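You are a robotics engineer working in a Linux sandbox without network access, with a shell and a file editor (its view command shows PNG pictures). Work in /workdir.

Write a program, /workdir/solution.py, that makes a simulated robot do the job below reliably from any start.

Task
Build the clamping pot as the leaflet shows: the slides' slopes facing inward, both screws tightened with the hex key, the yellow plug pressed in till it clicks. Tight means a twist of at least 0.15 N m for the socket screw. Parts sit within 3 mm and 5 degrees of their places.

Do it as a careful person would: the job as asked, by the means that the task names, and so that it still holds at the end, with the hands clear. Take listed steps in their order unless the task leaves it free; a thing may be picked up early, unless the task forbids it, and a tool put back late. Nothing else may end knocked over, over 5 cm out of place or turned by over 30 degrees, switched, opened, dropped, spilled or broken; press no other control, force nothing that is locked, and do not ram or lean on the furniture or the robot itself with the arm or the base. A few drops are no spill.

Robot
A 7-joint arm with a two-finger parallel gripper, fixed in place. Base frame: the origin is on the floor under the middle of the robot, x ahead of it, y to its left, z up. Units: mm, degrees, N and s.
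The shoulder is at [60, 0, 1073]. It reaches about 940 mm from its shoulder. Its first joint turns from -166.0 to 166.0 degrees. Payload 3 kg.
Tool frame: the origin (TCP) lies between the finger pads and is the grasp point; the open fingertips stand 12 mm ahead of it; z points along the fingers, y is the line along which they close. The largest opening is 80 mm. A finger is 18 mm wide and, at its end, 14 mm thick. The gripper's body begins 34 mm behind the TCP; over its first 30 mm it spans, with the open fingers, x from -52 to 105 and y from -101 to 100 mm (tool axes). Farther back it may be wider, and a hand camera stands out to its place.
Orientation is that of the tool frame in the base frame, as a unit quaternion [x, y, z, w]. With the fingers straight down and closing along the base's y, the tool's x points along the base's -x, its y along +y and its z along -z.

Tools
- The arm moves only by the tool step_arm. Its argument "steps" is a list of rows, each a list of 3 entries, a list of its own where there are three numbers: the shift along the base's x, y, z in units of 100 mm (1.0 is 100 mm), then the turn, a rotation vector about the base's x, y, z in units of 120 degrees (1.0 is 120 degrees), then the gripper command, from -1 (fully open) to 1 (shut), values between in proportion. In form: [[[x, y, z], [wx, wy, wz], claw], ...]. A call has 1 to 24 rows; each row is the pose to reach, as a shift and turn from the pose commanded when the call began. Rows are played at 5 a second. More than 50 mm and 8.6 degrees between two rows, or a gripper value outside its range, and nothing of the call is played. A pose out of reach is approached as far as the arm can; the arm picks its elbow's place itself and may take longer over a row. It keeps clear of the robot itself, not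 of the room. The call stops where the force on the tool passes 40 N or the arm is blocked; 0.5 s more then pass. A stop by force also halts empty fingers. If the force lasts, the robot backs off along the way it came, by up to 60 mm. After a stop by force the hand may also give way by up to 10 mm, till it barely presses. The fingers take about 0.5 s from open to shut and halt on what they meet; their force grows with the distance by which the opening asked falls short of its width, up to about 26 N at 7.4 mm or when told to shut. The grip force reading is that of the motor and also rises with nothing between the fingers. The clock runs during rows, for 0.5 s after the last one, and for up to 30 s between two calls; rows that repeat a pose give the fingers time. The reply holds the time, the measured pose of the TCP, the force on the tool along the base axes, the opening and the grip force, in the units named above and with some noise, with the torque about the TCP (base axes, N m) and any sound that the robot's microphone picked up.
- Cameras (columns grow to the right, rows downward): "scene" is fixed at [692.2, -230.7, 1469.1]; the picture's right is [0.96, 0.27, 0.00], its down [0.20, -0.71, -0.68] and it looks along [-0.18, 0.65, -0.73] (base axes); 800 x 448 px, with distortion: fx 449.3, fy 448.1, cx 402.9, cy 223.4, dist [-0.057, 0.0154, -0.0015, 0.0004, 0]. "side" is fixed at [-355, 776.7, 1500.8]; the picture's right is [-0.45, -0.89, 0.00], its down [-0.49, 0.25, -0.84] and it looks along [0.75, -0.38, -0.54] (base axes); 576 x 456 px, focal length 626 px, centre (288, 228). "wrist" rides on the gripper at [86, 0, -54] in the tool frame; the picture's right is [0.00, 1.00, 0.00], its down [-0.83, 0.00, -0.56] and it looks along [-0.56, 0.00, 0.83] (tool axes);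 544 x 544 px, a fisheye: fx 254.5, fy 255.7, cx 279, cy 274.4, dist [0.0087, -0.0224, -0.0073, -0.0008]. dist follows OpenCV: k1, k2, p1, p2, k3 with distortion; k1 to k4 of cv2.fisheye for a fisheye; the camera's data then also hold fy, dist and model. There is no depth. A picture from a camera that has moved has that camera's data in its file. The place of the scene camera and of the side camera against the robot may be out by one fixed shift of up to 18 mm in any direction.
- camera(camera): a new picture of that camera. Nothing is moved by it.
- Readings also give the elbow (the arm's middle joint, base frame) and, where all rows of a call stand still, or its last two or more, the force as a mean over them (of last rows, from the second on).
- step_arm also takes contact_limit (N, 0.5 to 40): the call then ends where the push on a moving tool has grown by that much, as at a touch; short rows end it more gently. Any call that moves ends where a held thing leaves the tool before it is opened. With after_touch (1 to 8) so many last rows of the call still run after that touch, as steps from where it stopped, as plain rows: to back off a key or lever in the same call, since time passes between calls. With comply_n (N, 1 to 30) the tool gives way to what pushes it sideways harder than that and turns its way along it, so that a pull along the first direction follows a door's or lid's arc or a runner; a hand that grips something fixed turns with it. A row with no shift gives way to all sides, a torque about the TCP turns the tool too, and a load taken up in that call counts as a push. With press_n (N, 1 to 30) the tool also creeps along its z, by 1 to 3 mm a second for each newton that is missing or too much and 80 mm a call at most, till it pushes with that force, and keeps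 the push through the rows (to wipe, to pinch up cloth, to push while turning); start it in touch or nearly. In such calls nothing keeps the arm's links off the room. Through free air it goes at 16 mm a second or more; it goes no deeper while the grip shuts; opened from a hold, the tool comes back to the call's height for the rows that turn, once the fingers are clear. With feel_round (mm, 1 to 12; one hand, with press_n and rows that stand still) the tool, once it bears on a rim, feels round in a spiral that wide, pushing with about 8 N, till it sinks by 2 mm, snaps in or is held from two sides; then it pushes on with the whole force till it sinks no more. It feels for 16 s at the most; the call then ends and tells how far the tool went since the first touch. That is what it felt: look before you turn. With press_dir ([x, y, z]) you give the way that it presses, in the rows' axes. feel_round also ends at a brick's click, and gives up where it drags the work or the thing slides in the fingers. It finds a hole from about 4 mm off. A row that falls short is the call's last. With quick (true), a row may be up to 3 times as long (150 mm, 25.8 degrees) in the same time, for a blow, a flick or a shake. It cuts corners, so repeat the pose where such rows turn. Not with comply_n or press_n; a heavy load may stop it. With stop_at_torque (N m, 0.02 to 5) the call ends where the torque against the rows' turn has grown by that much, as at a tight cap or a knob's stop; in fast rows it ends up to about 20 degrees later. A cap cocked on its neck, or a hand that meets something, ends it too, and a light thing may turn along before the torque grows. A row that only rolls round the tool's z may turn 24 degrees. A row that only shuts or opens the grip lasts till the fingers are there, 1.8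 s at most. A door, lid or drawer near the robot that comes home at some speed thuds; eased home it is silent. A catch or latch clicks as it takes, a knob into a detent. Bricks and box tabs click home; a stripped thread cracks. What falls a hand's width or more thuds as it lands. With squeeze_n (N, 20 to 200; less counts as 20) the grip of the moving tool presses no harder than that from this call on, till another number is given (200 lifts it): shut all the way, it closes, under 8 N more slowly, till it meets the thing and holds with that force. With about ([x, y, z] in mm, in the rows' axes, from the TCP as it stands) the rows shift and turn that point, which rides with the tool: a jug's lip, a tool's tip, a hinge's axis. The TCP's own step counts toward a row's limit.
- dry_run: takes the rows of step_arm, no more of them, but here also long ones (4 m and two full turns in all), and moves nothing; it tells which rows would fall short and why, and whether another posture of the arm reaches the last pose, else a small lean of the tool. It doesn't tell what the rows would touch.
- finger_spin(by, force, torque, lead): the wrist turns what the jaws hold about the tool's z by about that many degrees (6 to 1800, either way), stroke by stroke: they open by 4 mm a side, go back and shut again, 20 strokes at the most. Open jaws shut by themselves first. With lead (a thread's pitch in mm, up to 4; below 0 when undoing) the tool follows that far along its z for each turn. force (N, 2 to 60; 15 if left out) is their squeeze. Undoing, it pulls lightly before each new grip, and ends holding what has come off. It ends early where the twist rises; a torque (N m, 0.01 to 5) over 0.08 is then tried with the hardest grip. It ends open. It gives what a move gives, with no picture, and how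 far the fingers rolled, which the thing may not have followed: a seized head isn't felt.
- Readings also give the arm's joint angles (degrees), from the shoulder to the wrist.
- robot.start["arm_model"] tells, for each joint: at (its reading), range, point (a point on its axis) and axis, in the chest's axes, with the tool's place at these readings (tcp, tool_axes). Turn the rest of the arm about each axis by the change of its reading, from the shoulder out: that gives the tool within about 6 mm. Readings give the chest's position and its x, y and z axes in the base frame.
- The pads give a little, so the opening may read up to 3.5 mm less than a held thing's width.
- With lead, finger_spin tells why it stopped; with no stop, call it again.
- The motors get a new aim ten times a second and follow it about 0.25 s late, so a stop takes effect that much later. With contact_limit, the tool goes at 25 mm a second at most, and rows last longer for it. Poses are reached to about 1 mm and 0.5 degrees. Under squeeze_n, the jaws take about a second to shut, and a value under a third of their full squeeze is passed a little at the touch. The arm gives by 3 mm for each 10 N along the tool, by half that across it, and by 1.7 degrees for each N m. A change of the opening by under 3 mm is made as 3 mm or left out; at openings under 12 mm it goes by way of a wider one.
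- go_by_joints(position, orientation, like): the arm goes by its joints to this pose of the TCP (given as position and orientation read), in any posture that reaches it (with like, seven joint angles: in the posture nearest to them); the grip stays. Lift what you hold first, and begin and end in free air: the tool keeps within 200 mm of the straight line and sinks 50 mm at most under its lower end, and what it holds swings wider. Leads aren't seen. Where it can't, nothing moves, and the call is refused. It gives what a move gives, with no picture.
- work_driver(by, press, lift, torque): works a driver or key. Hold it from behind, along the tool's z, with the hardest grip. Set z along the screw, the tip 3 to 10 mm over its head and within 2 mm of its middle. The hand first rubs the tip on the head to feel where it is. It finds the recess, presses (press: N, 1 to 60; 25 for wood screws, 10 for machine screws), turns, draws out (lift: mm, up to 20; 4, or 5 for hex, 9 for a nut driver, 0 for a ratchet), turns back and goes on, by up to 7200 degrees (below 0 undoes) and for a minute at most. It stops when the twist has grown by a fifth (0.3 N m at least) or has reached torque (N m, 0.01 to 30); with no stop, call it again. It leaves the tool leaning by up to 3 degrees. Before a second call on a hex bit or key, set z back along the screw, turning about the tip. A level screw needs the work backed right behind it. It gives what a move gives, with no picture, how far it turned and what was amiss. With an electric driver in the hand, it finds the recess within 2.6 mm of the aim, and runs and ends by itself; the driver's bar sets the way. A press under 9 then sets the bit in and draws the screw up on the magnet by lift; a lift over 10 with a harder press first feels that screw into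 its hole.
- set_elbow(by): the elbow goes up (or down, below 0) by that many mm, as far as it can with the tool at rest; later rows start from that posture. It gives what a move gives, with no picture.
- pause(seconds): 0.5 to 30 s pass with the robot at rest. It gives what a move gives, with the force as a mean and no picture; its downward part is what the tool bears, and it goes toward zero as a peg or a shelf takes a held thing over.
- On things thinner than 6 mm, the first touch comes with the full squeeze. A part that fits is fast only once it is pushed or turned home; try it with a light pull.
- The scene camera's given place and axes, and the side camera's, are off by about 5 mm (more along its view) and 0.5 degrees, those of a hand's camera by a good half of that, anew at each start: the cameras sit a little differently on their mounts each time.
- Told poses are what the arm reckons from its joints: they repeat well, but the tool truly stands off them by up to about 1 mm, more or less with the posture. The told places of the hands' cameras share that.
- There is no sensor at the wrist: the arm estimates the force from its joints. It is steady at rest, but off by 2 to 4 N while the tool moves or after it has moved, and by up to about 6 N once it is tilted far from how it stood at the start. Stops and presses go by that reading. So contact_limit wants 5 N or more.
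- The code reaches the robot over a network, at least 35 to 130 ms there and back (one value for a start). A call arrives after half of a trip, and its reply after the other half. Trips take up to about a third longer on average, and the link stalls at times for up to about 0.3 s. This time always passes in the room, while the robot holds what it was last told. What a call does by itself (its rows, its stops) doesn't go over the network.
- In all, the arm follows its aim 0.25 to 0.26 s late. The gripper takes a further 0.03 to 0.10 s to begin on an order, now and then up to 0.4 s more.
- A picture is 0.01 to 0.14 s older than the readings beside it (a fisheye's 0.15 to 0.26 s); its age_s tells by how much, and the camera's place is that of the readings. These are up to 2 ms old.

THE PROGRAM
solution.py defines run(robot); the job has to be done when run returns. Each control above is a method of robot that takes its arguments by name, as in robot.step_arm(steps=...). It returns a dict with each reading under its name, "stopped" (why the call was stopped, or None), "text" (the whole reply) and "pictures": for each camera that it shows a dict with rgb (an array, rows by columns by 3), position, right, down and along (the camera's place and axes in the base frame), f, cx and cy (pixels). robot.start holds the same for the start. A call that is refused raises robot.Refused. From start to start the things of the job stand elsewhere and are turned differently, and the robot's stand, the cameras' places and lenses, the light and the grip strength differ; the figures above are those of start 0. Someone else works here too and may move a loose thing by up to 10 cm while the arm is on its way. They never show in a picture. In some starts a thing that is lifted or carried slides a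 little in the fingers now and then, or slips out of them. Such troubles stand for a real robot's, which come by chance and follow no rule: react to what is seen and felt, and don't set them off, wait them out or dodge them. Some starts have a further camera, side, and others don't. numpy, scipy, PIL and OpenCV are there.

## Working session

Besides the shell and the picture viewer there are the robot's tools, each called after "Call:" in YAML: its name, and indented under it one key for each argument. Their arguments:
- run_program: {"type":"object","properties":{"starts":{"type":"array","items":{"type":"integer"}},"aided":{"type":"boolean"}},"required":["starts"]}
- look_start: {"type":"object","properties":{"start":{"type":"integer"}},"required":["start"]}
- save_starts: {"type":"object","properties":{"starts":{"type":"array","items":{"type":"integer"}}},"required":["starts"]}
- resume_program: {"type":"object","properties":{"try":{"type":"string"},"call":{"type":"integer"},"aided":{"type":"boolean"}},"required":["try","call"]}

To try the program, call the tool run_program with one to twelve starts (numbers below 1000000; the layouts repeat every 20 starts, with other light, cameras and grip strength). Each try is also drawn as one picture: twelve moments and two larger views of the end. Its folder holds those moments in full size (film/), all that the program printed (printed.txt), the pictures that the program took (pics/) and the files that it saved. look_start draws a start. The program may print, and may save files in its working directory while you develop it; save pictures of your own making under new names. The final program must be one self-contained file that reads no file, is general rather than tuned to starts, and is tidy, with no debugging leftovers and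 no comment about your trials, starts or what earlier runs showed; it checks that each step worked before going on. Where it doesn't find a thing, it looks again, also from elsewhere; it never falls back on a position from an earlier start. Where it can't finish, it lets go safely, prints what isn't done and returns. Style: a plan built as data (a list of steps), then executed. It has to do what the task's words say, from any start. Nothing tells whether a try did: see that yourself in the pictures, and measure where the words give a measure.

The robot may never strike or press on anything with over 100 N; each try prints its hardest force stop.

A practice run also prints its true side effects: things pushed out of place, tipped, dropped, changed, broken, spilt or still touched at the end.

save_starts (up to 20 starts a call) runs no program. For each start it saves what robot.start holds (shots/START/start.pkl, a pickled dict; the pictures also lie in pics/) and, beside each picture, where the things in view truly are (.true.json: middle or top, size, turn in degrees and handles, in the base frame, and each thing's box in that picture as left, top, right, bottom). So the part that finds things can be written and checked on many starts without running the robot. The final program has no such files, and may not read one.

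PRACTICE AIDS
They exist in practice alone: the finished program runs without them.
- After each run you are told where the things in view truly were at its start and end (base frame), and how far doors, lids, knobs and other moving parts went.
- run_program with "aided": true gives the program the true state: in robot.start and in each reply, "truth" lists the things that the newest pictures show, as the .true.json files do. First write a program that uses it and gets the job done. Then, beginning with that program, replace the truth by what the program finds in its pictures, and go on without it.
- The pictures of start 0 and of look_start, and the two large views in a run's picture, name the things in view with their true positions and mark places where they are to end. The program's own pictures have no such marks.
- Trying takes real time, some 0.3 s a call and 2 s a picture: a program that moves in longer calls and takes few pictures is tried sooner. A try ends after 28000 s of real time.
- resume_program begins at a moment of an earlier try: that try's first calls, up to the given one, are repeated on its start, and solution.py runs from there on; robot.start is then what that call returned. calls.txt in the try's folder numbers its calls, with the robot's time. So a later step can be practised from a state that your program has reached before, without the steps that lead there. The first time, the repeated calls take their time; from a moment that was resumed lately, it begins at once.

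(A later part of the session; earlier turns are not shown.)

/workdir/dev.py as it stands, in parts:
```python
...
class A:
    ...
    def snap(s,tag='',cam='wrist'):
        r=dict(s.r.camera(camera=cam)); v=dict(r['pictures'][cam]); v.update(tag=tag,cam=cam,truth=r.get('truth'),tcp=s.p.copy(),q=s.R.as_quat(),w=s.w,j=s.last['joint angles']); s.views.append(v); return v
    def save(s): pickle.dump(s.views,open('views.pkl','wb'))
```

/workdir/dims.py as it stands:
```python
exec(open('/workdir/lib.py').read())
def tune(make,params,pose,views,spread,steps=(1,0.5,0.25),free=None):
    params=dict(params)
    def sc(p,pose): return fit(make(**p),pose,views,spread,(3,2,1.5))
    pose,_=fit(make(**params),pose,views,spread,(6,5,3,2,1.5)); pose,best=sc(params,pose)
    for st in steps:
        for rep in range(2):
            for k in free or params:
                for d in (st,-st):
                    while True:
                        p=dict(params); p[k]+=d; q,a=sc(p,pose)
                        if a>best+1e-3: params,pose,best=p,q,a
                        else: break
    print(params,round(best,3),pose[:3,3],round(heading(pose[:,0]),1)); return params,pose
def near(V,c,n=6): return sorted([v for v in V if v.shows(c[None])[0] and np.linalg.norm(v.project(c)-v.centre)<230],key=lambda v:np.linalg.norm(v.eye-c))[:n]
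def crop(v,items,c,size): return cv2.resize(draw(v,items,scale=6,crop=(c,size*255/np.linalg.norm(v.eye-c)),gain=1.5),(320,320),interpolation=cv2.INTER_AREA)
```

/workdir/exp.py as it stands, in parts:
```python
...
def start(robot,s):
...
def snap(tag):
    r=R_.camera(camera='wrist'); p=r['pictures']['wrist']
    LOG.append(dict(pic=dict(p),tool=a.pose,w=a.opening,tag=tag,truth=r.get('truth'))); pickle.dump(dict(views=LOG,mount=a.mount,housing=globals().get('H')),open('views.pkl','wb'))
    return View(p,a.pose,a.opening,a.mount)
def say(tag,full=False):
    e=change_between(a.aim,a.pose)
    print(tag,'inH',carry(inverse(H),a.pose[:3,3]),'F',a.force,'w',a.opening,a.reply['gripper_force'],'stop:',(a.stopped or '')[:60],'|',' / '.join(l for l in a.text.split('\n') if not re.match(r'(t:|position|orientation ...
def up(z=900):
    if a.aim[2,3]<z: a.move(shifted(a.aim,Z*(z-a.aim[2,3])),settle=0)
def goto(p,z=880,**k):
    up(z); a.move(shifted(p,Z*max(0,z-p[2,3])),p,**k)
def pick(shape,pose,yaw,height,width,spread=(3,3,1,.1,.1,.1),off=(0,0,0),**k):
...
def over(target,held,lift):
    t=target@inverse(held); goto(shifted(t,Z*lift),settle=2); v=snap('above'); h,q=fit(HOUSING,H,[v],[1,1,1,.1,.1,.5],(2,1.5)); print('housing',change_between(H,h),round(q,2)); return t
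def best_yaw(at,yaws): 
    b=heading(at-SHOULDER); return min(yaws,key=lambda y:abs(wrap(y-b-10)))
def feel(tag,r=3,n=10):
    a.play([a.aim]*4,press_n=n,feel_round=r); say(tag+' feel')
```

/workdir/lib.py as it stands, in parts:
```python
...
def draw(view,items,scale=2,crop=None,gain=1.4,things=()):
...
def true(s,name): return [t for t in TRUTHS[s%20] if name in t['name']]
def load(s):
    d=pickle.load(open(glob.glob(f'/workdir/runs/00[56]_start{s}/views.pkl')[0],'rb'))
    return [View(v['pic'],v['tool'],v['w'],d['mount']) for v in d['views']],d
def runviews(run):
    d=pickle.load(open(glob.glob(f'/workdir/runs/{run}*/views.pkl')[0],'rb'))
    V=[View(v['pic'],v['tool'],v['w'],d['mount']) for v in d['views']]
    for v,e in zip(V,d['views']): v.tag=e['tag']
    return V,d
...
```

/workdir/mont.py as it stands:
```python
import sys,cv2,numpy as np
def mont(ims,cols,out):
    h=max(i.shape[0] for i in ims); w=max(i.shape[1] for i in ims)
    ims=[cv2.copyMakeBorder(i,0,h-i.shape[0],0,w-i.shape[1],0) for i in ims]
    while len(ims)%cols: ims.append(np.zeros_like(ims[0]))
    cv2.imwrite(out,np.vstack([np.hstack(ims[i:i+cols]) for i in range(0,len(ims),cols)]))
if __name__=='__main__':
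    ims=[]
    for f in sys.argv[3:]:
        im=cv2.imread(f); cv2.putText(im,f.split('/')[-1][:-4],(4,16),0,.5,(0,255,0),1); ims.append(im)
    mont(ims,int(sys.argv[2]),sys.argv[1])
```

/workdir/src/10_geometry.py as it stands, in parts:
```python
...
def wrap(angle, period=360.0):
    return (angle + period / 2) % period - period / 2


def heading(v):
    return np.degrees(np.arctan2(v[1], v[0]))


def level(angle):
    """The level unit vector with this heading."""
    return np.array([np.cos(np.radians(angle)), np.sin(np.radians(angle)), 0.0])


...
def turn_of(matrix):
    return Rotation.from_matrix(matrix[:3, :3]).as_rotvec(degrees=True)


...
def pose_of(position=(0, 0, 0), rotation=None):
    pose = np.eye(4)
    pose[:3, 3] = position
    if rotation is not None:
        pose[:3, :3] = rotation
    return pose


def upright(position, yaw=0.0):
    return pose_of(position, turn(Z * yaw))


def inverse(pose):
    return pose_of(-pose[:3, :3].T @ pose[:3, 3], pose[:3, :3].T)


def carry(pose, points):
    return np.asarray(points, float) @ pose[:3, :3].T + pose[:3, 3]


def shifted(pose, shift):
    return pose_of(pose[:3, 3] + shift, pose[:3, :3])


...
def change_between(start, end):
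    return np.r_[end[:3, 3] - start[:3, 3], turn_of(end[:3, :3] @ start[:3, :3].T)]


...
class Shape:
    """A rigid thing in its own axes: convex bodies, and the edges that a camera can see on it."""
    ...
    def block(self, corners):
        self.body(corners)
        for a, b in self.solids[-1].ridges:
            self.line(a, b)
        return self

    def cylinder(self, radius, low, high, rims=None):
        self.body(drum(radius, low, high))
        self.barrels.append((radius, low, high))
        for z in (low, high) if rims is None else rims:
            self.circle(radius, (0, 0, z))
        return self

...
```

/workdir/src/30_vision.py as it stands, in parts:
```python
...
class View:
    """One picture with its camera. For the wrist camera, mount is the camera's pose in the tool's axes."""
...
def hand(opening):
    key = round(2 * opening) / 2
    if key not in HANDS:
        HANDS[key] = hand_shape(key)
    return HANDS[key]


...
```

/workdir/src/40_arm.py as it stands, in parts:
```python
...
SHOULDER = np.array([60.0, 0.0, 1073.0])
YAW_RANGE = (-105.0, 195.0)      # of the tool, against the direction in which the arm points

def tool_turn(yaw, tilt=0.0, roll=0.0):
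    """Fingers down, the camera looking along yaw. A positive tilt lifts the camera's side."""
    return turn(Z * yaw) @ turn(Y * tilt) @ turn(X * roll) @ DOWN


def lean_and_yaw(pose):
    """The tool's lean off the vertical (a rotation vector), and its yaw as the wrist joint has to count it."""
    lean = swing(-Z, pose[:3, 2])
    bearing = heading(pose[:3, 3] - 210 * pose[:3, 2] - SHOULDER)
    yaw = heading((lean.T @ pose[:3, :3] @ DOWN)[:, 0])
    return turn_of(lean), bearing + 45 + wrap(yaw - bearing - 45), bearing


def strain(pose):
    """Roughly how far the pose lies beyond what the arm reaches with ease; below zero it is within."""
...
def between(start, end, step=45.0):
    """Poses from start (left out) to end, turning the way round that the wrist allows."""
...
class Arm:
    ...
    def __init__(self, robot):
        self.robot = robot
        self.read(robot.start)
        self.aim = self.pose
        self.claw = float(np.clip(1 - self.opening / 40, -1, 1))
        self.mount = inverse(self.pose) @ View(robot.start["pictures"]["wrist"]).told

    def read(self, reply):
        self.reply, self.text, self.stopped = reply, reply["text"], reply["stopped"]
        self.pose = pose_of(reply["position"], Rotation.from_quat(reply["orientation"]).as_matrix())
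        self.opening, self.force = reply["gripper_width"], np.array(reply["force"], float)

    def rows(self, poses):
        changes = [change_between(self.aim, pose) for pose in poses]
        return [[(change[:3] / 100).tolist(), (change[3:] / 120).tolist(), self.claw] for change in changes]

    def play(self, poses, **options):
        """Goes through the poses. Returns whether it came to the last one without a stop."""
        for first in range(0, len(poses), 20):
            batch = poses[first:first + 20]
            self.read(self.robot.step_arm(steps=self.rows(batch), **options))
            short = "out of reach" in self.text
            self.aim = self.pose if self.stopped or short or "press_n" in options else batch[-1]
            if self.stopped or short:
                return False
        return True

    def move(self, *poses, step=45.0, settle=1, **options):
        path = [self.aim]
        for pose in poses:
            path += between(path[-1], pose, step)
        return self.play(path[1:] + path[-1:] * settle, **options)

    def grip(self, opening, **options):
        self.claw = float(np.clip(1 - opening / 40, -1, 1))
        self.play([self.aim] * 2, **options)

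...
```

```bash
cd /workdir && python3 - <<'E'
s=open('src/40_arm.py').read()
a=s.index("    def play(self"); b=s.index("    def move(self")
s=s[:a]+'''    def play(self, poses, **options):
        """Goes through the poses. Returns whether it came to the last one without a stop."""
        for first in range(0, len(poses), 20):
            batch = poses[first:first + 20]
            self.read(self.robot.step_arm(steps=self.rows(batch), **options))
            if self.stopped or "out of reach" in self.text or "press_n" in options:
                self.lose_aim()
                return False
            self.aim = batch[-1]
            at_rest = len(batch) > 1 and batch[-2] is batch[-1] and np.linalg.norm(self.force) < 5
            if at_rest and self.adrift and np.linalg.norm(self.pose[:3, 3] - self.aim[:3, 3]) > 0.8:
                self.aim = self.pose
            self.adrift &= not at_rest
        return True

    def lose_aim(self):
        """After a call that ends by itself, the aim is only known from where the tool is and how hard it presses."""
        self.aim, self.adrift = shifted(self.pose, -GIVE * self.force * (np.linalg.norm(self.force) > 4)), True

'''+s[b:]
s=s.replace("self.aim = self.pose\n        self.claw","self.aim, self.adrift = self.pose, True\n        self.claw")
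s=s.replace("YAW_RANGE = (","GIVE = np.array([0.15, 0.15, 0.3])      # mm for each newton\nYAW_RANGE = (")
open('src/40_arm.py','w').write(s)
E
cat > solution.py <<'E'
exec(open('/workdir/exp.py').read())
def run(robot):
    start(robot,14); hy=heading(H[:,0]); b=heading(H[:3,3]-SHOULDER)
    for i,t in enumerate(true(S,'pin')):
        c=np.array(t['centre']); y=heading(c-SHOULDER)
        held=pick(PIN,upright(c-Z*15),y,32,24,spread=(2,2,1,.5,.5,.1))
        t=over(upright(carry(H,(*DOWEL_HOLES[i],0))+X*[0.8,2.5][i],b-y),held,3); a.move(shifted(t,-Z*14),step=2,contact_limit=8); say('pin'); feel('pin',4); a.grip(18); a.move(shifted(a.aim,Z*35),settle=2); print('drift',change_between(a.aim,a.pose))
    t=true(S,'cover')[0]; c=np.array(t['centre']); y=heading(c-SHOULDER)
    held=pick(COVER,upright(c-Z*16,t['yaw']),y,31,75,spread=(3,3,1,.1,.1,5))
    T=min([H,H@upright((0,0,0),180)],key=lambda T:strain(T@inverse(held))+abs(wrap(lean_and_yaw(T@inverse(held))[1]-b-45)))
    t=over(T,held,25); a.move(shifted(t,-Z*3),step=2,contact_limit=10); say('cover'); a.grip(70); a.move(shifted(a.aim,Z*45),settle=2); snap('after')
    for i,t in enumerate(true(S,'screw')):
        c=np.array(t['centre']); y=heading(c-SHOULDER)
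        held=pick(SCREW,upright(c-Z*16.8),y,36,26,spread=(2,2,1,.5,.5,.1))
        p=carry(H,(*SCREW_HOLES[i],17.5)); d=heading(p-H[:3,3])
        t=over(upright(p,best_yaw(p,[d,d+180])-y),held,3); a.move(shifted(t,-Z*24),step=2,contact_limit=8); say('screw'); a.grip(22); a.move(shifted(a.aim,Z*35),settle=2); snap('after')
E

```

```text
(no output)
```

Call:
resume_program:
  try: "007_start14"
  call: 74

```text
start 14: the program ran to its end; ended at 217 s after 89 calls; force stops 2, the hardest at 40 N; side effects: none; picture: runs/011_start14/film.png
truly, at the start (base frame, mm): pot housing middle [575.0, 348.0, 762.0], turned 69.0 degrees; bronze slide middle [371.0, 460.0, 760.0], turned -47.0 degrees; die spring middle [410.0, 417.0, 760.0], turned 43.0 degrees; bronze slide middle [407.0, 494.0, 760.0], turned -47.0 degrees; die spring middle [447.0, 451.0, 760.0], turned 43.0 degrees; bronze slide middle [412.0, 565.0, 748.0], turned -134.0 degrees; die spring middle [483.0, 485.0, 760.0], turned 43.0 degrees; bronze slide middle [374.0, 541.0, 748.0], turned -136.0 degrees; die spring middle [520.0, 519.0, 760.0], turned 43.0 degrees; centre bush middle [663.0, 167.0, 779.0], turned -39.0 degrees; pot cover middle [755.0, 208.0, 780.0], turned -39.0 degrees; dowel pin middle [601.0, 101.0, 761.0], turned -39.0 degrees; dowel pin middle [632.0, 76.0, 761.0], turned -39.0 degrees; socket screw middle [629.0, 136.0, 763.0], turned -39.0 degrees; socket screw middle [660.0, 110.0, 763.0], turned -39.0 degrees; chip plug middle [680.0, 37.0, 766.0], turned -39.0 degrees
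truly, at the end (base frame, mm): pot housing middle [575.0, 348.0, 762.0], turned 69.0 degrees; bronze slide middle [585.0, 373.0, 785.0], turned 69.0 degrees; die spring middle [410.0, 417.0, 760.0], turned 43.0 degrees; bronze slide middle [549.0, 358.0, 785.0], turned 159.0 degrees; die spring middle [447.0, 451.0, 760.0], turned 43.0 degrees; bronze slide middle [412.0, 565.0, 748.0], turned -134.0 degrees; die spring middle [483.0, 485.0, 760.0], turned 43.0 degrees; bronze slide middle [374.0, 541.0, 748.0], turned -136.0 degrees; die spring middle [520.0, 519.0, 760.0], turned 43.0 degrees; centre bush middle [575.0, 349.0, 787.0], turned -21.0 degrees; pot cover middle [575.0, 349.0, 800.0], turned 69.0 degrees; dowel pin middle [556.0, 390.0, 788.0], turned -15.0 degrees; dowel pin middle [594.0, 306.0, 788.0], turned -20.0 degrees; socket screw middle [617.0, 367.0, 800.0], turned -23.0 degrees; socket screw middle [660.0, 110.0, 763.0], turned -39.0 degrees; chip plug middle [680.0, 37.0, 766.0], turned -39.0 degrees
31 -3.85 -0.  ] 0.94
housing [-0.16  0.03  0.37  0.01  0.05  0.08] 0.77
pin inH [32.84 31.63 30.11] F [-0.6 -0.2  1.5] w 6.9 38.9 stop: stopped in row 5: the force on the tool changed by as much a | 
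pin feel inH [32.11 32.8  19.12] F [ 0.8 -0.4 -0.1] w 6.9 39.2 stop: stopped in row 4: it sank and bears again, or is held from t | mean force: [-0.69, -1.32, 7.02] / the tool went since the first touch: [-1.0, -0.2, -10.9]
drift [ 0.2   0.1  -0.3   0.14 -0.08  0.  ]
fit [ 0.65  0.41 -0.28 -0.08 -0.04 -0.  ] 0.42
grip inH [-235.38 -146.94   -7.85] F [ 0.5 -2.6  1.5] w 6.9 38.9 stop:  | mean force: [0.6, -2.37, 1.44] / stops so far: 1, the hardest at 40 N
in hand [-1.93  0.89 -0.73  0.09 -3.84 -0.01] 0.92
housing [-0.39 -0.07  0.28  0.03 -0.   -0.06] 0.6
pin inH [-32.14 -34.36  30.86] F [ 0.1 -1.4  1.9] w 6.9 39.4 stop: stopped in row 6: the force on the tool changed by as much a | stops so far: 1, the hardest at 40 N
pin feel inH [-33.78 -31.59  18.67] F [ 2.4 -1.   1.4] w 6.9 39.1 stop: stopped in row 4: it sank and bears again, or is held from t | mean force: [-0.44, -1.78, 7.37] / the tool went since the first touch: [-3.2, -0.7, -12.1] / stops so far: 1, the hardest at 40 N
drift [-0.2 -0.1 -0.1 -0.  -0.   0. ]
fit [ 0.32  0.1   1.29  0.04 -0.16 -0.08] 0.78
grip inH [ -69.17 -217.32   10.18] F [-1.4 -0.9  0.6] w 52.8 38.8 stop:  | mean force: [-1.22, -0.65, 0.62] / stops so far: 1, the hardest at 40 N
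in hand [-0.72  0.15 -0.28  0.08 -0.37  0.06] 0.77
housing [-0.49 -0.51  0.09  0.   -0.   -0.17] 0.14
cover inH [ 0.14 -0.38 31.24] F [ 0.8 -3.6  6.5] w 52.8 39.3 stop:  | stops so far: 1, the hardest at 40 N
fit [ 0.55  0.16  0.02  0.08 -0.14 -0.  ] 0.54
grip inH [-180.37 -124.17   -3.43] F [-0.1  1.1 -0.5] w 12.0 39.0 stop:  | mean force: [-0.08, 0.99, -0.62] / stops so far: 1, the hardest at 40 N
in hand [-2.91 -0.68 -0.06  1.74 -2.62  0.01] 0.87
housing [-0.07  0.25  0.3   0.01 -0.   -0.01] 0.06
screw inH [ 32.49 -33.18  34.57] F [-0.5  0.2  1.3] w 11.7 38.8 stop: stopped in row 13: the force on the tool changed by as much  | stops so far: 1, the hardest at 40 N
fit [ 0.37  0.71  0.48  0.24 -0.04 -0.  ] 0.51
grip inH [-192.2  -163.37   21.36] F [-0.6  0.2  4.3] w 0.0 30.8 stop:  | mean force: [-0.63, 0.27, 4.46] / stops so far: 2, the hardest at 40 N
in hand [-0.6   0.2  -0.1  -1.   -0.81  0.01] 0.07
housing [-0.39  0.23  0.51 -0.01  0.   -0.03] 0.22
screw inH [-31.67  32.27  53.41] F [0.4 0.3 1.4] w 0.0 30.8 stop:  | stops so far: 2, the hardest at 40 N
```

```bash
cd /workdir && grep -n "" runs/011_start14/calls.txt | tail -32 | head -20 | cut -c1-100; cat > solution.py <<'E'
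exec(open('/workdir/exp.py').read())
def run(robot):
    start(robot,14); hy=heading(H[:,0]); b=heading(H[:3,3]-SHOULDER); a.grip(60); up(930)
    t=true(S,'cover')[0]; K=upright(t['centre'],t['yaw'])@upright((48,-58-68,-34),90); y=best_yaw(K[:3,3],[t['yaw']+90,t['yaw']-90])
    V=[]
    for d in (-70,70,0):
        a.move(pose_of(K[:3,3]+Z*150,tool_turn(y+d)),settle=2); V.append(snap('key'))
    K2,q=fit(KEY,K,V,[3,3,1,2,2,5]); print(change_between(K,K2),q,turn_of(K2)); y+=change_between(K,K2)[5]
    a.grip(40); a.move(pose_of(carry(K2,Z*97),tool_turn(y))); a.grip(0,squeeze_n=200); say('grip'); snap('held'); G=a.aim
    held=inverse(a.aim)@upright(carry(K2,Z*97)-Z*97,heading(K2[:,0])); a.move(shifted(a.aim,Z*100),step=20,settle=2); v=snap('held'); say('lifted')
    p2,q=fit(KEY,a.pose@held,[v],[1,1,1,3,3,3],axes=a.pose[:3,:3]); print('in hand',change_between(held,inverse(a.pose)@p2),q)
    p=min([carry(H,(*h,32)) for h in SCREW_HOLES],key=lambda p:np.linalg.norm(p[:2]-(617,367)))
    T=pose_of(p+Z*(97+6),tool_turn(b+45)); a.move(shifted(T,Z*20),T,settle=2); snap('above')
    for k in range(3):
        a.read(robot.work_driver(by=3600,press=10,lift=5,torque=0.6)); a.lose_aim(); say('drive'); print(a.reply['t'],a.reply['moment'],lean_and_yaw(a.pose)); snap('above')
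        if 'twist' in a.text or 'torque' in a.text: break
E

```

```text
132:132 182.1 s step_arm
133:133 182.2 s camera
134:134 183.4 s step_arm
135:135 184.4 s step_arm
136:136 185.6 s step_arm
137:137 186.8 s step_arm
138:138 186.9 s camera
139:139 187.9 s step_arm
140:140 190.3 s step_arm
141:141 190.4 s camera
142:142 193.6 s step_arm
143:143 194.6 s step_arm
144:144 195.8 s step_arm
145:145 195.9 s camera
146:146 196.7 s step_arm
147:147 199.3 s step_arm
148:148 199.4 s camera
149:149 200.4 s step_arm
150:150 203.2 s step_arm
151:151 203.3 s camera
```

Call:
resume_program:
  try: "011_start14"
  call: 163

```text
start 14: the program ran to its end; ended at 413 s after 22 calls; force stops 2, the hardest at 40 N; side effects: t key is still touched; picture: runs/012_start14/film.png
truly, at the start (base frame, mm): pot housing middle [575.0, 348.0, 762.0], turned 69.0 degrees; bronze slide middle [371.0, 460.0, 760.0], turned -47.0 degrees; die spring middle [410.0, 417.0, 760.0], turned 43.0 degrees; bronze slide middle [407.0, 494.0, 760.0], turned -47.0 degrees; die spring middle [447.0, 451.0, 760.0], turned 43.0 degrees; bronze slide middle [412.0, 565.0, 748.0], turned -134.0 degrees; die spring middle [483.0, 485.0, 760.0], turned 43.0 degrees; bronze slide middle [374.0, 541.0, 748.0], turned -136.0 degrees; die spring middle [520.0, 519.0, 760.0], turned 43.0 degrees; centre bush middle [663.0, 167.0, 779.0], turned -39.0 degrees; pot cover middle [755.0, 208.0, 780.0], turned -39.0 degrees; dowel pin middle [601.0, 101.0, 761.0], turned -39.0 degrees; dowel pin middle [632.0, 76.0, 761.0], turned -39.0 degrees; socket screw middle [629.0, 136.0, 763.0], turned -39.0 degrees; socket screw middle [660.0, 110.0, 763.0], turned -39.0 degrees; chip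 plug middle [680.0, 37.0, 766.0], turned -39.0 degrees
truly, at the end (base frame, mm): pot housing middle [575.0, 348.0, 762.0], turned 69.0 degrees; bronze slide middle [585.0, 373.0, 785.0], turned 69.0 degrees; die spring middle [410.0, 417.0, 760.0], turned 43.0 degrees; bronze slide middle [549.0, 358.0, 785.0], turned 159.0 degrees; die spring middle [447.0, 451.0, 760.0], turned 43.0 degrees; bronze slide middle [412.0, 565.0, 748.0], turned -134.0 degrees; die spring middle [483.0, 485.0, 760.0], turned 43.0 degrees; bronze slide middle [374.0, 541.0, 748.0], turned -136.0 degrees; die spring middle [520.0, 519.0, 760.0], turned 43.0 degrees; centre bush middle [575.0, 349.0, 787.0], turned -21.0 degrees; pot cover middle [575.0, 349.0, 800.0], turned 69.0 degrees; dowel pin middle [556.0, 390.0, 787.0], turned -15.0 degrees; dowel pin middle [594.0, 306.0, 788.0], turned -20.0 degrees; socket screw middle [617.0, 367.0, 794.0], turned -106.0 degrees; socket screw middle [660.0, 110.0, 763.0], turned -39.0 degrees; chip plug middle [680.0, 37.0, 766.0], turned -39.0 degrees
[ 0.33 -0.16 -0.66 -0.44 -0.05  0.35] 0.14428019739707273 [-0.43  0.15 51.35]
grip inH [-203.58 -223.05   56.34] F [ 0.3 -2.   0.2] w 17.7 39.2 stop:  | mean force: [-0.05, -1.42, -0.05] / stops so far: 2, the hardest at 40 N
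lifted inH [-202.83 -222.77  156.15] F [-0.2 -0.7  0.3] w 17.7 38.6 stop:  | mean force: [-0.38, -0.78, 0.17] / stops so far: 2, the hardest at 40 N
in hand [ 1.13 -2.02 -0.51  1.31  0.83 -0.28] 0.693860122043535
drive inH [ 29.52 -32.88 130.87] F [-0.9 -1.1 -0.5] w 17.7 38.9 stop:  | stops so far: 2, the hardest at 40 N / turned: 524.0
296.8 [0.01, 0.0, -0.01] (array([ 1.89, -0.51,  0.  ]), np.float64(-71.60821181779815), np.float64(32.87596809597162))
drive inH [ 30.47 -32.83 127.77] F [ 0.6 -1.2  0.6] w 17.7 38.9 stop:  | stops so far: 2, the hardest at 40 N / turned: 1090.0
350.0 [0.05, 0.21, -0.03] (array([ 1.02, -0.03,  0.  ]), np.float64(-55.94945984057529), np.float64(33.07267652980611))
drive inH [ 32.97 -36.66 121.35] F [-1.2 -2.1  1.5] w 17.7 39.1 stop: the bit has found no recess | mean force: [0.02, -0.88, 3.59] / stops so far: 2, the hardest at 40 N / turned: 242.0
413.0 [-0.06, 0.09, 0.06] (array([ 0.54, -1.01,  0.  ]), np.float64(236.46180365877404), np.float64(33.23045161948567))
```

```bash
cd /workdir && cat runs/012_start14/calls.txt | tail -23 | tr '\n' ';'; cat > t1.py <<'E'
exec(open('lib.py').read())
V,d=runviews('012')
mont([cv2.resize(draw(v,[],scale=2,crop=(carry(v.tool,Z*55),170),gain=1.5),(400,400),interpolation=cv2.INTER_AREA) for v in V[1:]],4,'/tmp/a.png')
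E
python3 t1.py
```

```text
163 217.3 s camera;164 218.5 s step_arm;165 219.5 s step_arm;166 221.9 s step_arm;167 222.0 s camera;168 226.7 s step_arm;169 226.7 s camera;170 229.5 s step_arm;171 229.6 s camera;172 230.9 s step_arm;173 232.1 s step_arm;174 233.3 s step_arm;175 233.4 s camera;176 235.4 s step_arm;177 235.5 s camera;178 238.1 s step_arm;179 238.2 s camera;180 296.8 s work_driver;181 296.9 s camera;182 350.0 s work_driver;183 350.1 s camera;184 413.0 s work_driver;185 413.1 s camera;
```

View /tmp/a.png

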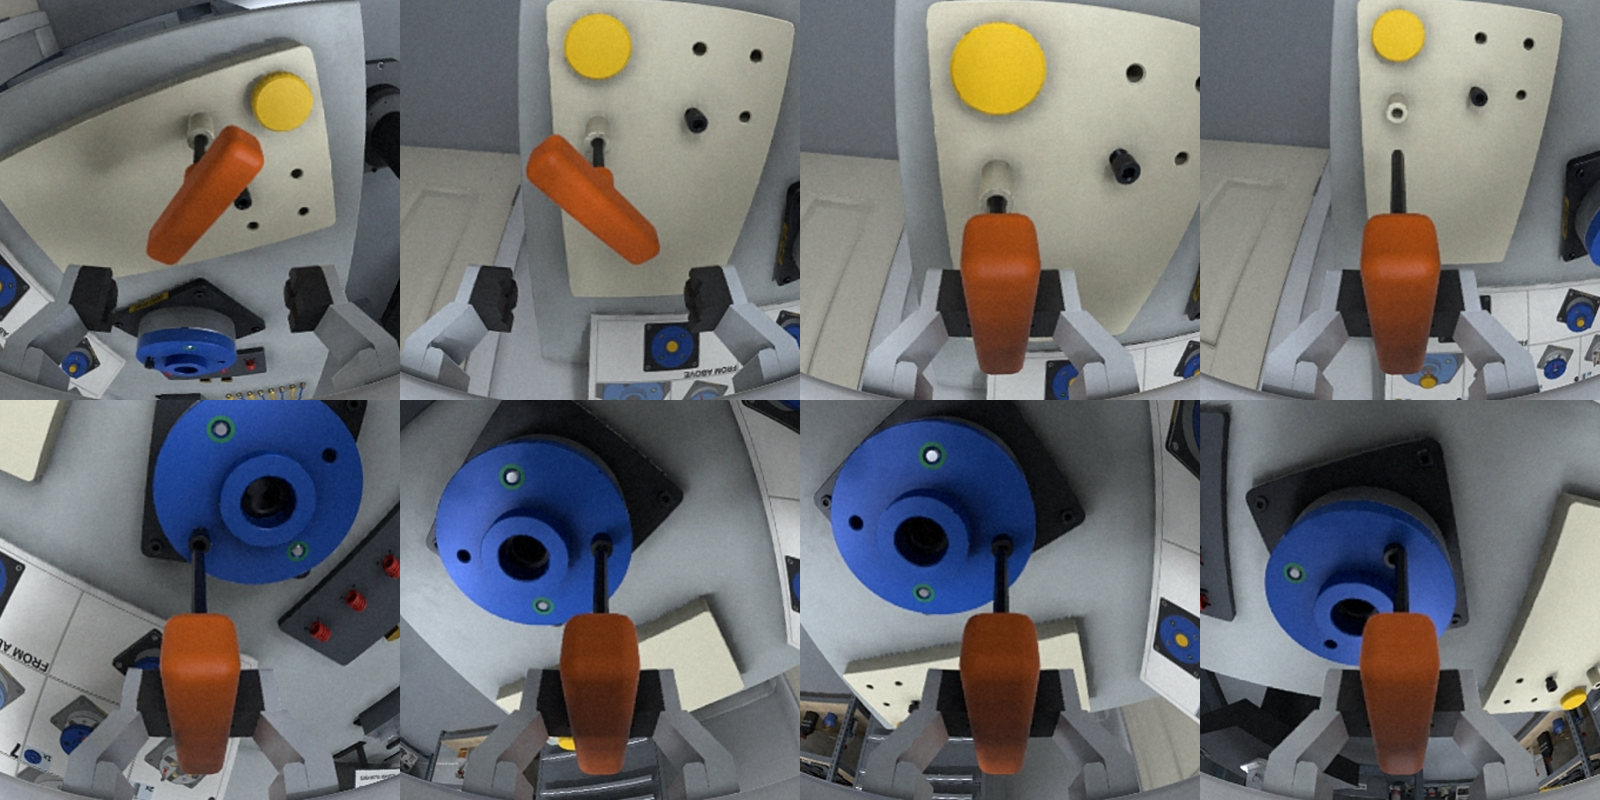

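```bash
cd /workdir && cat > t1.py <<'E'
exec(open('dims.py').read())
V,d=runviews('012'); ims=[]
SH=Shape(1.5).cylinder(3.3,0,60,(0,))
for v in V[4:]:
    p,q=fit(SH,v.tool@pose_of((0,0,97),DOWN),[v],[2,2,.1,1,1,.01],axes=v.tool[:3,:3]); h=inverse(v.tool)@p; print(h[:3,3],carry(h,Z*97),q)
    ims.append(cv2.resize(draw(v,[(SH,p)],scale=8,crop=(carry(v.tool,Z*75),45),gain=2),(400,400),interpolation=cv2.INTER_AREA))
t=true(14,'cover')[0]; K=upright(t['centre'],t['yaw'])@upright((48,-58-68,-34),90)
for v in V[:3]: ims.append(crop(v,[(KEY,K)],carry(K,Z*75),60)); ims[-1]=cv2.resize(ims[-1],(400,400))
mont(ims,4,'/tmp/a.png')
E
python3 t1.py
```

```text
[-1.27 -2.01 96.99] [-0.56  0.13  0.02] 0.8179509876347676
[-1.25 -0.26 97.  ] [-1.27  1.51  0.01] 0.43807178129491486
[ 1.91 -0.17 97.  ] [1.81 0.31 0.  ] 0.7694939906510094
[ 1.67  0.1  97.  ] [1.91 0.31 0.  ] 0.7053778991078613
[ 0.41 -0.08 97.  ] [0.63 0.45 0.  ] 0.6491882574148461
```

View /tmp/a.png

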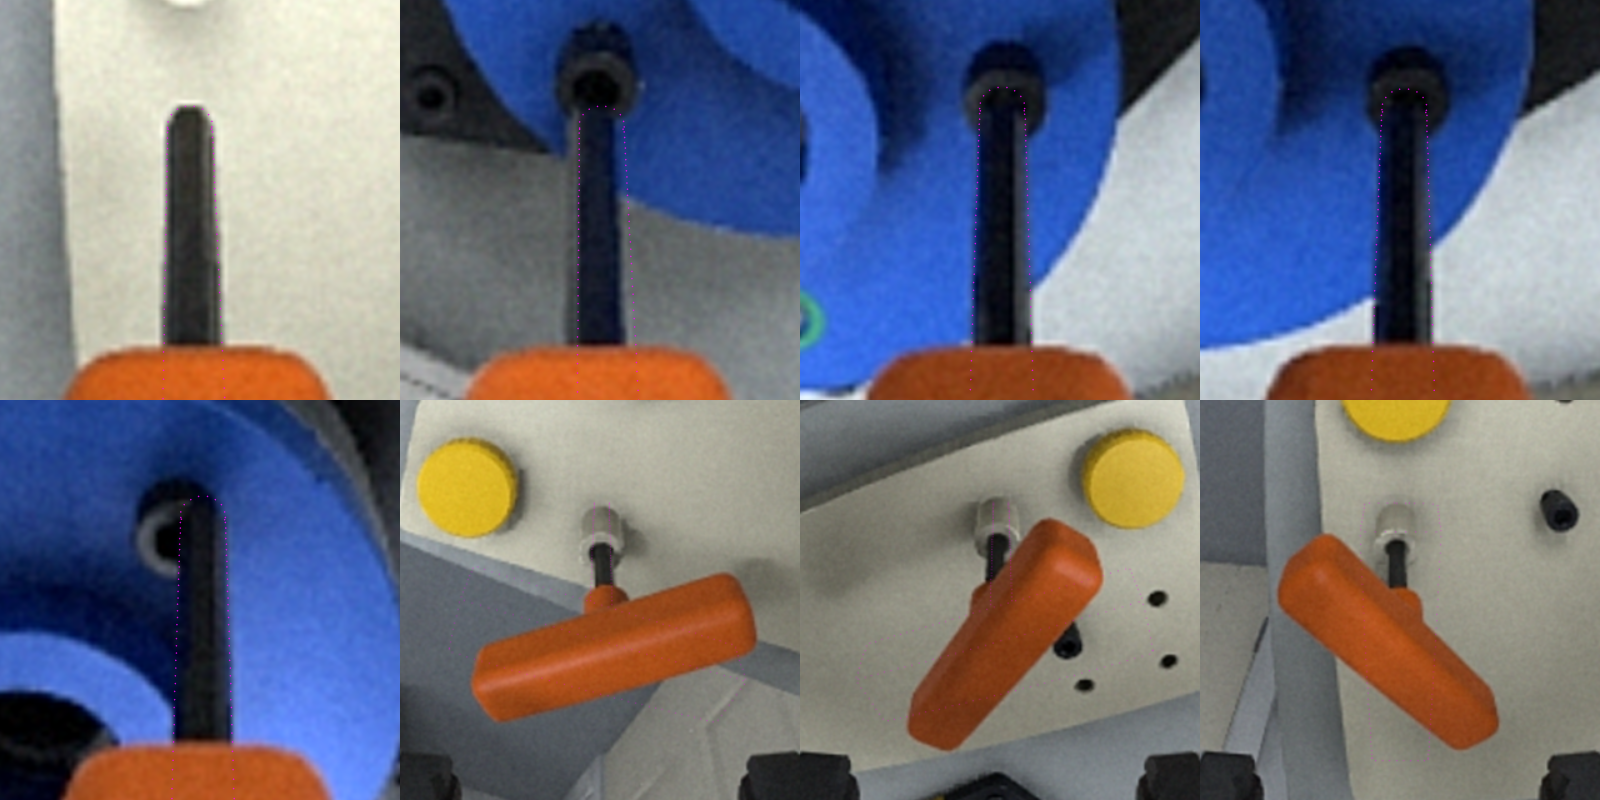

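```bash
cd /workdir && sed -i "s/'stop:',(a.stopped or '')\[:60\]/'stop:',(a.stopped or '')[:110]/" exp.py && cat > solution.py <<'E'
exec(open('/workdir/exp.py').read())
def run(robot):
    start(robot,14); hy=heading(H[:,0]); b=heading(H[:3,3]-SHOULDER); a.claw=1
    p=carry(H,(32.5,-32.5,27))
    for k in range(3):
        a.move(shifted(a.aim,Z*8)); T=pose_of(p+Z*(97+6),tool_turn(b+45)); a.move(shifted(T,Z*5),T,settle=2); snap('above')
        a.read(robot.work_driver(by=3600,press=10,lift=5,torque=0.6)); a.lose_aim(); say('drive'); print(a.reply['t'],a.reply['moment'],lean_and_yaw(a.pose)[:2]); snap('above')
        if a.stopped and 'recess' not in a.stopped: break
    a.move(shifted(a.aim,Z*60),step=10,settle=2)
    t=true(S,'cover')[0]; K=upright(t['centre'],t['yaw'])@upright((48,-58-68,-34),90); y=best_yaw(K[:3,3],[t['yaw']+90,t['yaw']-90])
    G=pose_of(K[:3,3]+(.4,.2,97),tool_turn(y)); goto(shifted(G,Z*50),z=940,settle=2); snap('above'); a.move(shifted(G,-Z*3),step=3,contact_limit=8); say('key')
    if a.pose[2,3]>G[2,3]+5: feel('key',4)
    a.grip(40); a.move(shifted(a.aim,Z*60),settle=2); snap('after')
    t=true(S,'plug')[0]; c=np.array(t['centre']); y=t['yaw']+90
    held=pick(PLUG,upright(c-Z*9),y,22,52,spread=(2,2,1,.5,.5,.1))
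    t=over(upright(carry(H,(0,0,31.5)),b-y),held,3); a.move(shifted(t,-Z*12),step=1.5,contact_limit=8); say('plug'); snap('above')
    a.play([a.aim]*12,press_n=28); say('press'); a.grip(50); a.move(shifted(a.aim,Z*35),settle=2); snap('after')
E

```

```text
(no output)
```

Call:
resume_program:
  try: "012_start14"
  call: 183

```text
start 14: the program ran to its end; ended at 422 s after 31 calls; force stops 3, the hardest at 43 N; side effects: none; picture: runs/013_start14/film.png
truly, at the start (base frame, mm): pot housing middle [575.0, 348.0, 762.0], turned 69.0 degrees; bronze slide middle [371.0, 460.0, 760.0], turned -47.0 degrees; die spring middle [410.0, 417.0, 760.0], turned 43.0 degrees; bronze slide middle [407.0, 494.0, 760.0], turned -47.0 degrees; die spring middle [447.0, 451.0, 760.0], turned 43.0 degrees; bronze slide middle [412.0, 565.0, 748.0], turned -134.0 degrees; die spring middle [483.0, 485.0, 760.0], turned 43.0 degrees; bronze slide middle [374.0, 541.0, 748.0], turned -136.0 degrees; die spring middle [520.0, 519.0, 760.0], turned 43.0 degrees; centre bush middle [663.0, 167.0, 779.0], turned -39.0 degrees; pot cover middle [755.0, 208.0, 780.0], turned -39.0 degrees; dowel pin middle [601.0, 101.0, 761.0], turned -39.0 degrees; dowel pin middle [632.0, 76.0, 761.0], turned -39.0 degrees; socket screw middle [629.0, 136.0, 763.0], turned -39.0 degrees; socket screw middle [660.0, 110.0, 763.0], turned -39.0 degrees; chip plug middle [680.0, 37.0, 766.0], turned -39.0 degrees
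truly, at the end (base frame, mm): pot housing middle [575.0, 348.0, 762.0], turned 69.0 degrees; die spring middle [410.0, 417.0, 760.0], turned 43.0 degrees; die spring middle [447.0, 451.0, 760.0], turned 43.0 degrees; bronze slide middle [412.0, 565.0, 748.0], turned -134.0 degrees; die spring middle [483.0, 485.0, 760.0], turned 43.0 degrees; bronze slide middle [374.0, 541.0, 748.0], turned -136.0 degrees; die spring middle [520.0, 519.0, 760.0], turned 43.0 degrees; centre bush middle [575.0, 349.0, 787.0], turned -21.0 degrees; pot cover middle [575.0, 349.0, 800.0], turned 69.0 degrees; dowel pin middle [556.0, 390.0, 787.0], turned -15.0 degrees; dowel pin middle [594.0, 306.0, 788.0], turned -20.0 degrees; socket screw middle [617.0, 367.0, 794.0], turned -131.0 degrees; socket screw middle [660.0, 110.0, 763.0], turned -39.0 degrees; chip plug middle [680.0, 37.0, 766.0], turned -39.0 degrees; slide board middle [446.0, 489.0, 748.0], turned -47.0 degrees; cover board middle [712.0, 155.0, 764.0], turned -39.0 degrees
drive inH [ 31.39 -33.81 116.47] F [-1.1  0.1  1. ] w 17.7 39.4 stop: the twist has grown | stops so far: 2, the hardest at 40 N / turned: 153.0
385.9 [-0.03, -0.06, 0.07] (array([ 0.76, -0.13,  0.  ]), np.float64(108.1389621337427))
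key inH [-204.31 -223.96   56.34] F [ 3.  -2.9  4.6] w 17.7 38.8 stop:  | stops so far: 2, the hardest at 40 N
fit [-0.3   1.44 -1.37  0.03 -0.07  0.  ] 0.57
grip inH [-250.95 -208.     32.62] F [-0.8 -1.6  1.9] w 0.0 30.6 stop:  | mean force: [-0.84, -1.63, 2.15] / stops so far: 5, the hardest at 43 N
in hand [ 0.4   0.51  0.07  0.62  0.06 -0.01] 0.06
housing [-0.42  0.17  0.22 -0.   -0.    0.03] 0.16
plug inH [ 1.98 -3.59 81.63] F [-0.3 -0.4 -0.3] w 0.0 30.5 stop:  | stops so far: 5, the hardest at 43 N
press inH [ 3.01 -3.86 44.62] F [-9.8 -8.4 26.4] w 0.0 30.4 stop:  | mean force: [-4.52, -4.24, 12.69] / stops so far: 5, the hardest at 43 N
```

```bash
cd /workdir
cat > t1.py <<'E'
exec(open('lib.py').read())
D=pickle.load(open('runs/004_start6/views.pkl','rb')); ims=[]
for p in D[10:12]:
    T=pose_of(p['tcp'],Rotation.from_quat(p['q']).as_matrix()); v=View(p); print(p['tag'],carry(inverse(T),v.eye))
    S=hand(p['w']); s=Shape(4)
    for so in S.solids[4:]: s.block(so.corners)
    ims+=[draw(v,[(s,T)],scale=3,crop=(carry(T,(20,0,-70)),125),gain=1.6)]
mont(ims,2,'/tmp/a.png')
E
python3 t1.py; tail -32 runs/013_start14/calls.txt | tr '\n' ';'
```

```text
hand [  -1.61  574.66 -441.39]
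hand [   2.01 1185.25 -875.46]
183 350.1 s camera;184 351.1 s step_arm;185 355.7 s step_arm;186 356.5 s step_arm;187 356.6 s camera;188 385.9 s work_driver;189 386.0 s camera;190 388.2 s step_arm;191 391.1 s step_arm;192 391.2 s camera;193 395.7 s step_arm;194 397.3 s step_arm;195 398.7 s step_arm;196 398.8 s camera;197 401.4 s step_arm;198 401.5 s camera;199 403.4 s step_arm;200 403.5 s camera;201 405.1 s step_arm;202 406.3 s step_arm;203 407.7 s step_arm;204 408.9 s step_arm;205 409.0 s camera;206 409.8 s step_arm;207 412.6 s step_arm;208 412.7 s camera;209 415.5 s step_arm;210 415.6 s camera;211 418.6 s step_arm;212 420.4 s step_arm;213 421.5 s step_arm;214 421.6 s camera;
```

View /tmp/a.png

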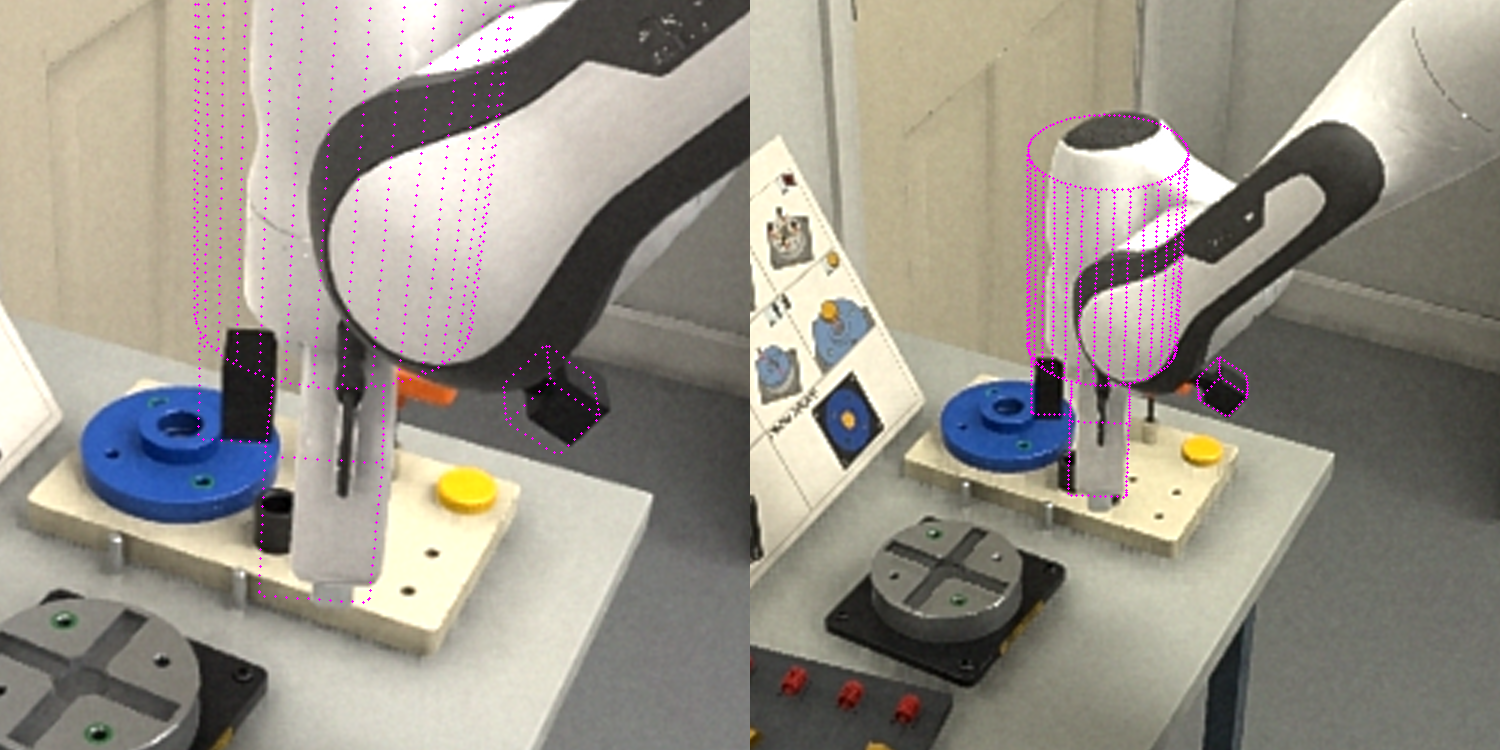

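```bash
cd /workdir && cat > solution.py <<'E'
exec(open('/workdir/exp.py').read())
def run(robot):
    start(robot,14); hy=heading(H[:,0]); b=heading(H[:3,3]-SHOULDER)
    t=true(S,'plug')[0]; c=np.array(t['centre']); y=t['yaw']+90
    a.grip(52); up(940); R=tool_turn(y+180-25,30); G=pose_of(c+Z*5.5-R@np.array([0,0,5]),R); back=shifted(G,-70*R[:,2])
    r=robot.dry_run(steps=a.rows([shifted(back,Z*80),back,G])); print({k:v for k,v in r.items() if k not in('pictures',)})
    a.move(shifted(back,Z*80),back,settle=2); snap('above'); a.move(G,step=10,contact_limit=10); say('at'); a.grip(0); say('grip'); held=inverse(G)@upright(c-Z*9+(.4,.2,0))
    a.move(shifted(G,Z*12),shifted(back,Z*12),shifted(back,Z*90),step=20,settle=2); snap('held')
    t=upright(carry(H,(0,0,31.5)),-90)@inverse(held); a.move(shifted(t,Z*60),shifted(t,Z*4),settle=2); snap('above'); a.move(shifted(t,-Z*12),step=1.5,contact_limit=8); say('plug'); print(carry(inverse(H)@a.pose@held,Z*0)); snap('above')
    a.grip(50); a.move(shifted(a.aim,Z*45),settle=2); snap('after'); a.grip(16)
    P=pose_of(carry(H,(0,0,50+14)),tool_turn(b)); a.move(shifted(P,Z*10),P); a.move(shifted(P,-Z*10),step=1.5,contact_limit=8); say('touch')
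    a.play([a.aim]*12,press_n=28); say('press'); a.move(shifted(a.aim,Z*35),settle=2); snap('after')
    a.grip(40); up(980); J=[]
    for r in (450,600,720):
        for lean in (0,60,120,180,240,300):
            for tilt in (45,):
                p=pose_of(SHOULDER*[1,1,0]+level(30)*r+Z*(900 if r<700 else 930),tool_turn(30+lean,tilt))
                if wrap(lean-45)+45>195 or wrap(lean-45)+45<-105: p=pose_of(p[:3,3],tool_turn(30+lean+180,-tilt))
                if r>700 and 100<lean<260: continue
                path=between(a.aim,p); d=robot.dry_run(steps=a.rows(path[len(path)%3::3][-23:]+[p]))['text']
                ok=a.move(p,settle=2); J.append((p,a.pose,a.reply)); print(r,lean,ok,int(strain(p)),a.reply['joint angles'] if 'joint angles' in a.reply else list(a.reply),d[:70].replace('\n','/'))
    pickle.dump((robot.start.get('arm_model'),J),open('joints.pkl','wb'))
E
python3 -c "
import pickle; d=pickle.load(open('/workdir/shots/14/start.pkl','rb')); print(list(d)); print(d['arm_model'])"
```

```text
['stopped', 'text', 't', 'position', 'orientation', 'force', 'moment', 'gripper_width', 'gripper_force', 'joint angles', 'elbow', 'chest position', 'chest axes', 'pictures', 'arm_model']
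{'at': [-8.52, -27.79, -0.77, 145.43, -0.41, 62.26, -9.06], 'range': [[-164.0, 164.0], [-99.0, 99.0], [-164.0, 164.0], [6.0, 174.0], [-164.0, 164.0], [-33.0, 179.0], [-209.0, 119.0]], 'point': [[60.0, 0.0, 0.0], [60.0, 0.0, 0.0], [-85.7, 21.8, 279.5], [-13.7, 9.9, 318.0], [360.0, -49.9, 213.0], [360.0, -49.9, 213.0], [447.1, -63.7, 106.1]], 'axis': [[0.0, 0.0, 1.0], [0.1481, 0.989, 0.0], [-0.4612, 0.0691, 0.8846], [0.1599, 0.9871, 0.0063], [0.875, -0.1388, -0.4639], [0.1566, 0.9877, -0.0001], [0.0017, -0.0004, -1.0]], 'slides': [False, False, False, False, False, False, False], 'tcp': [447.2, -63.8, 6.1], 'tool_axes': [[-1.0, -0.001, -0.0017], [-0.001, 1.0, -0.0004], [0.0017, -0.0004, -1.0]]}
```

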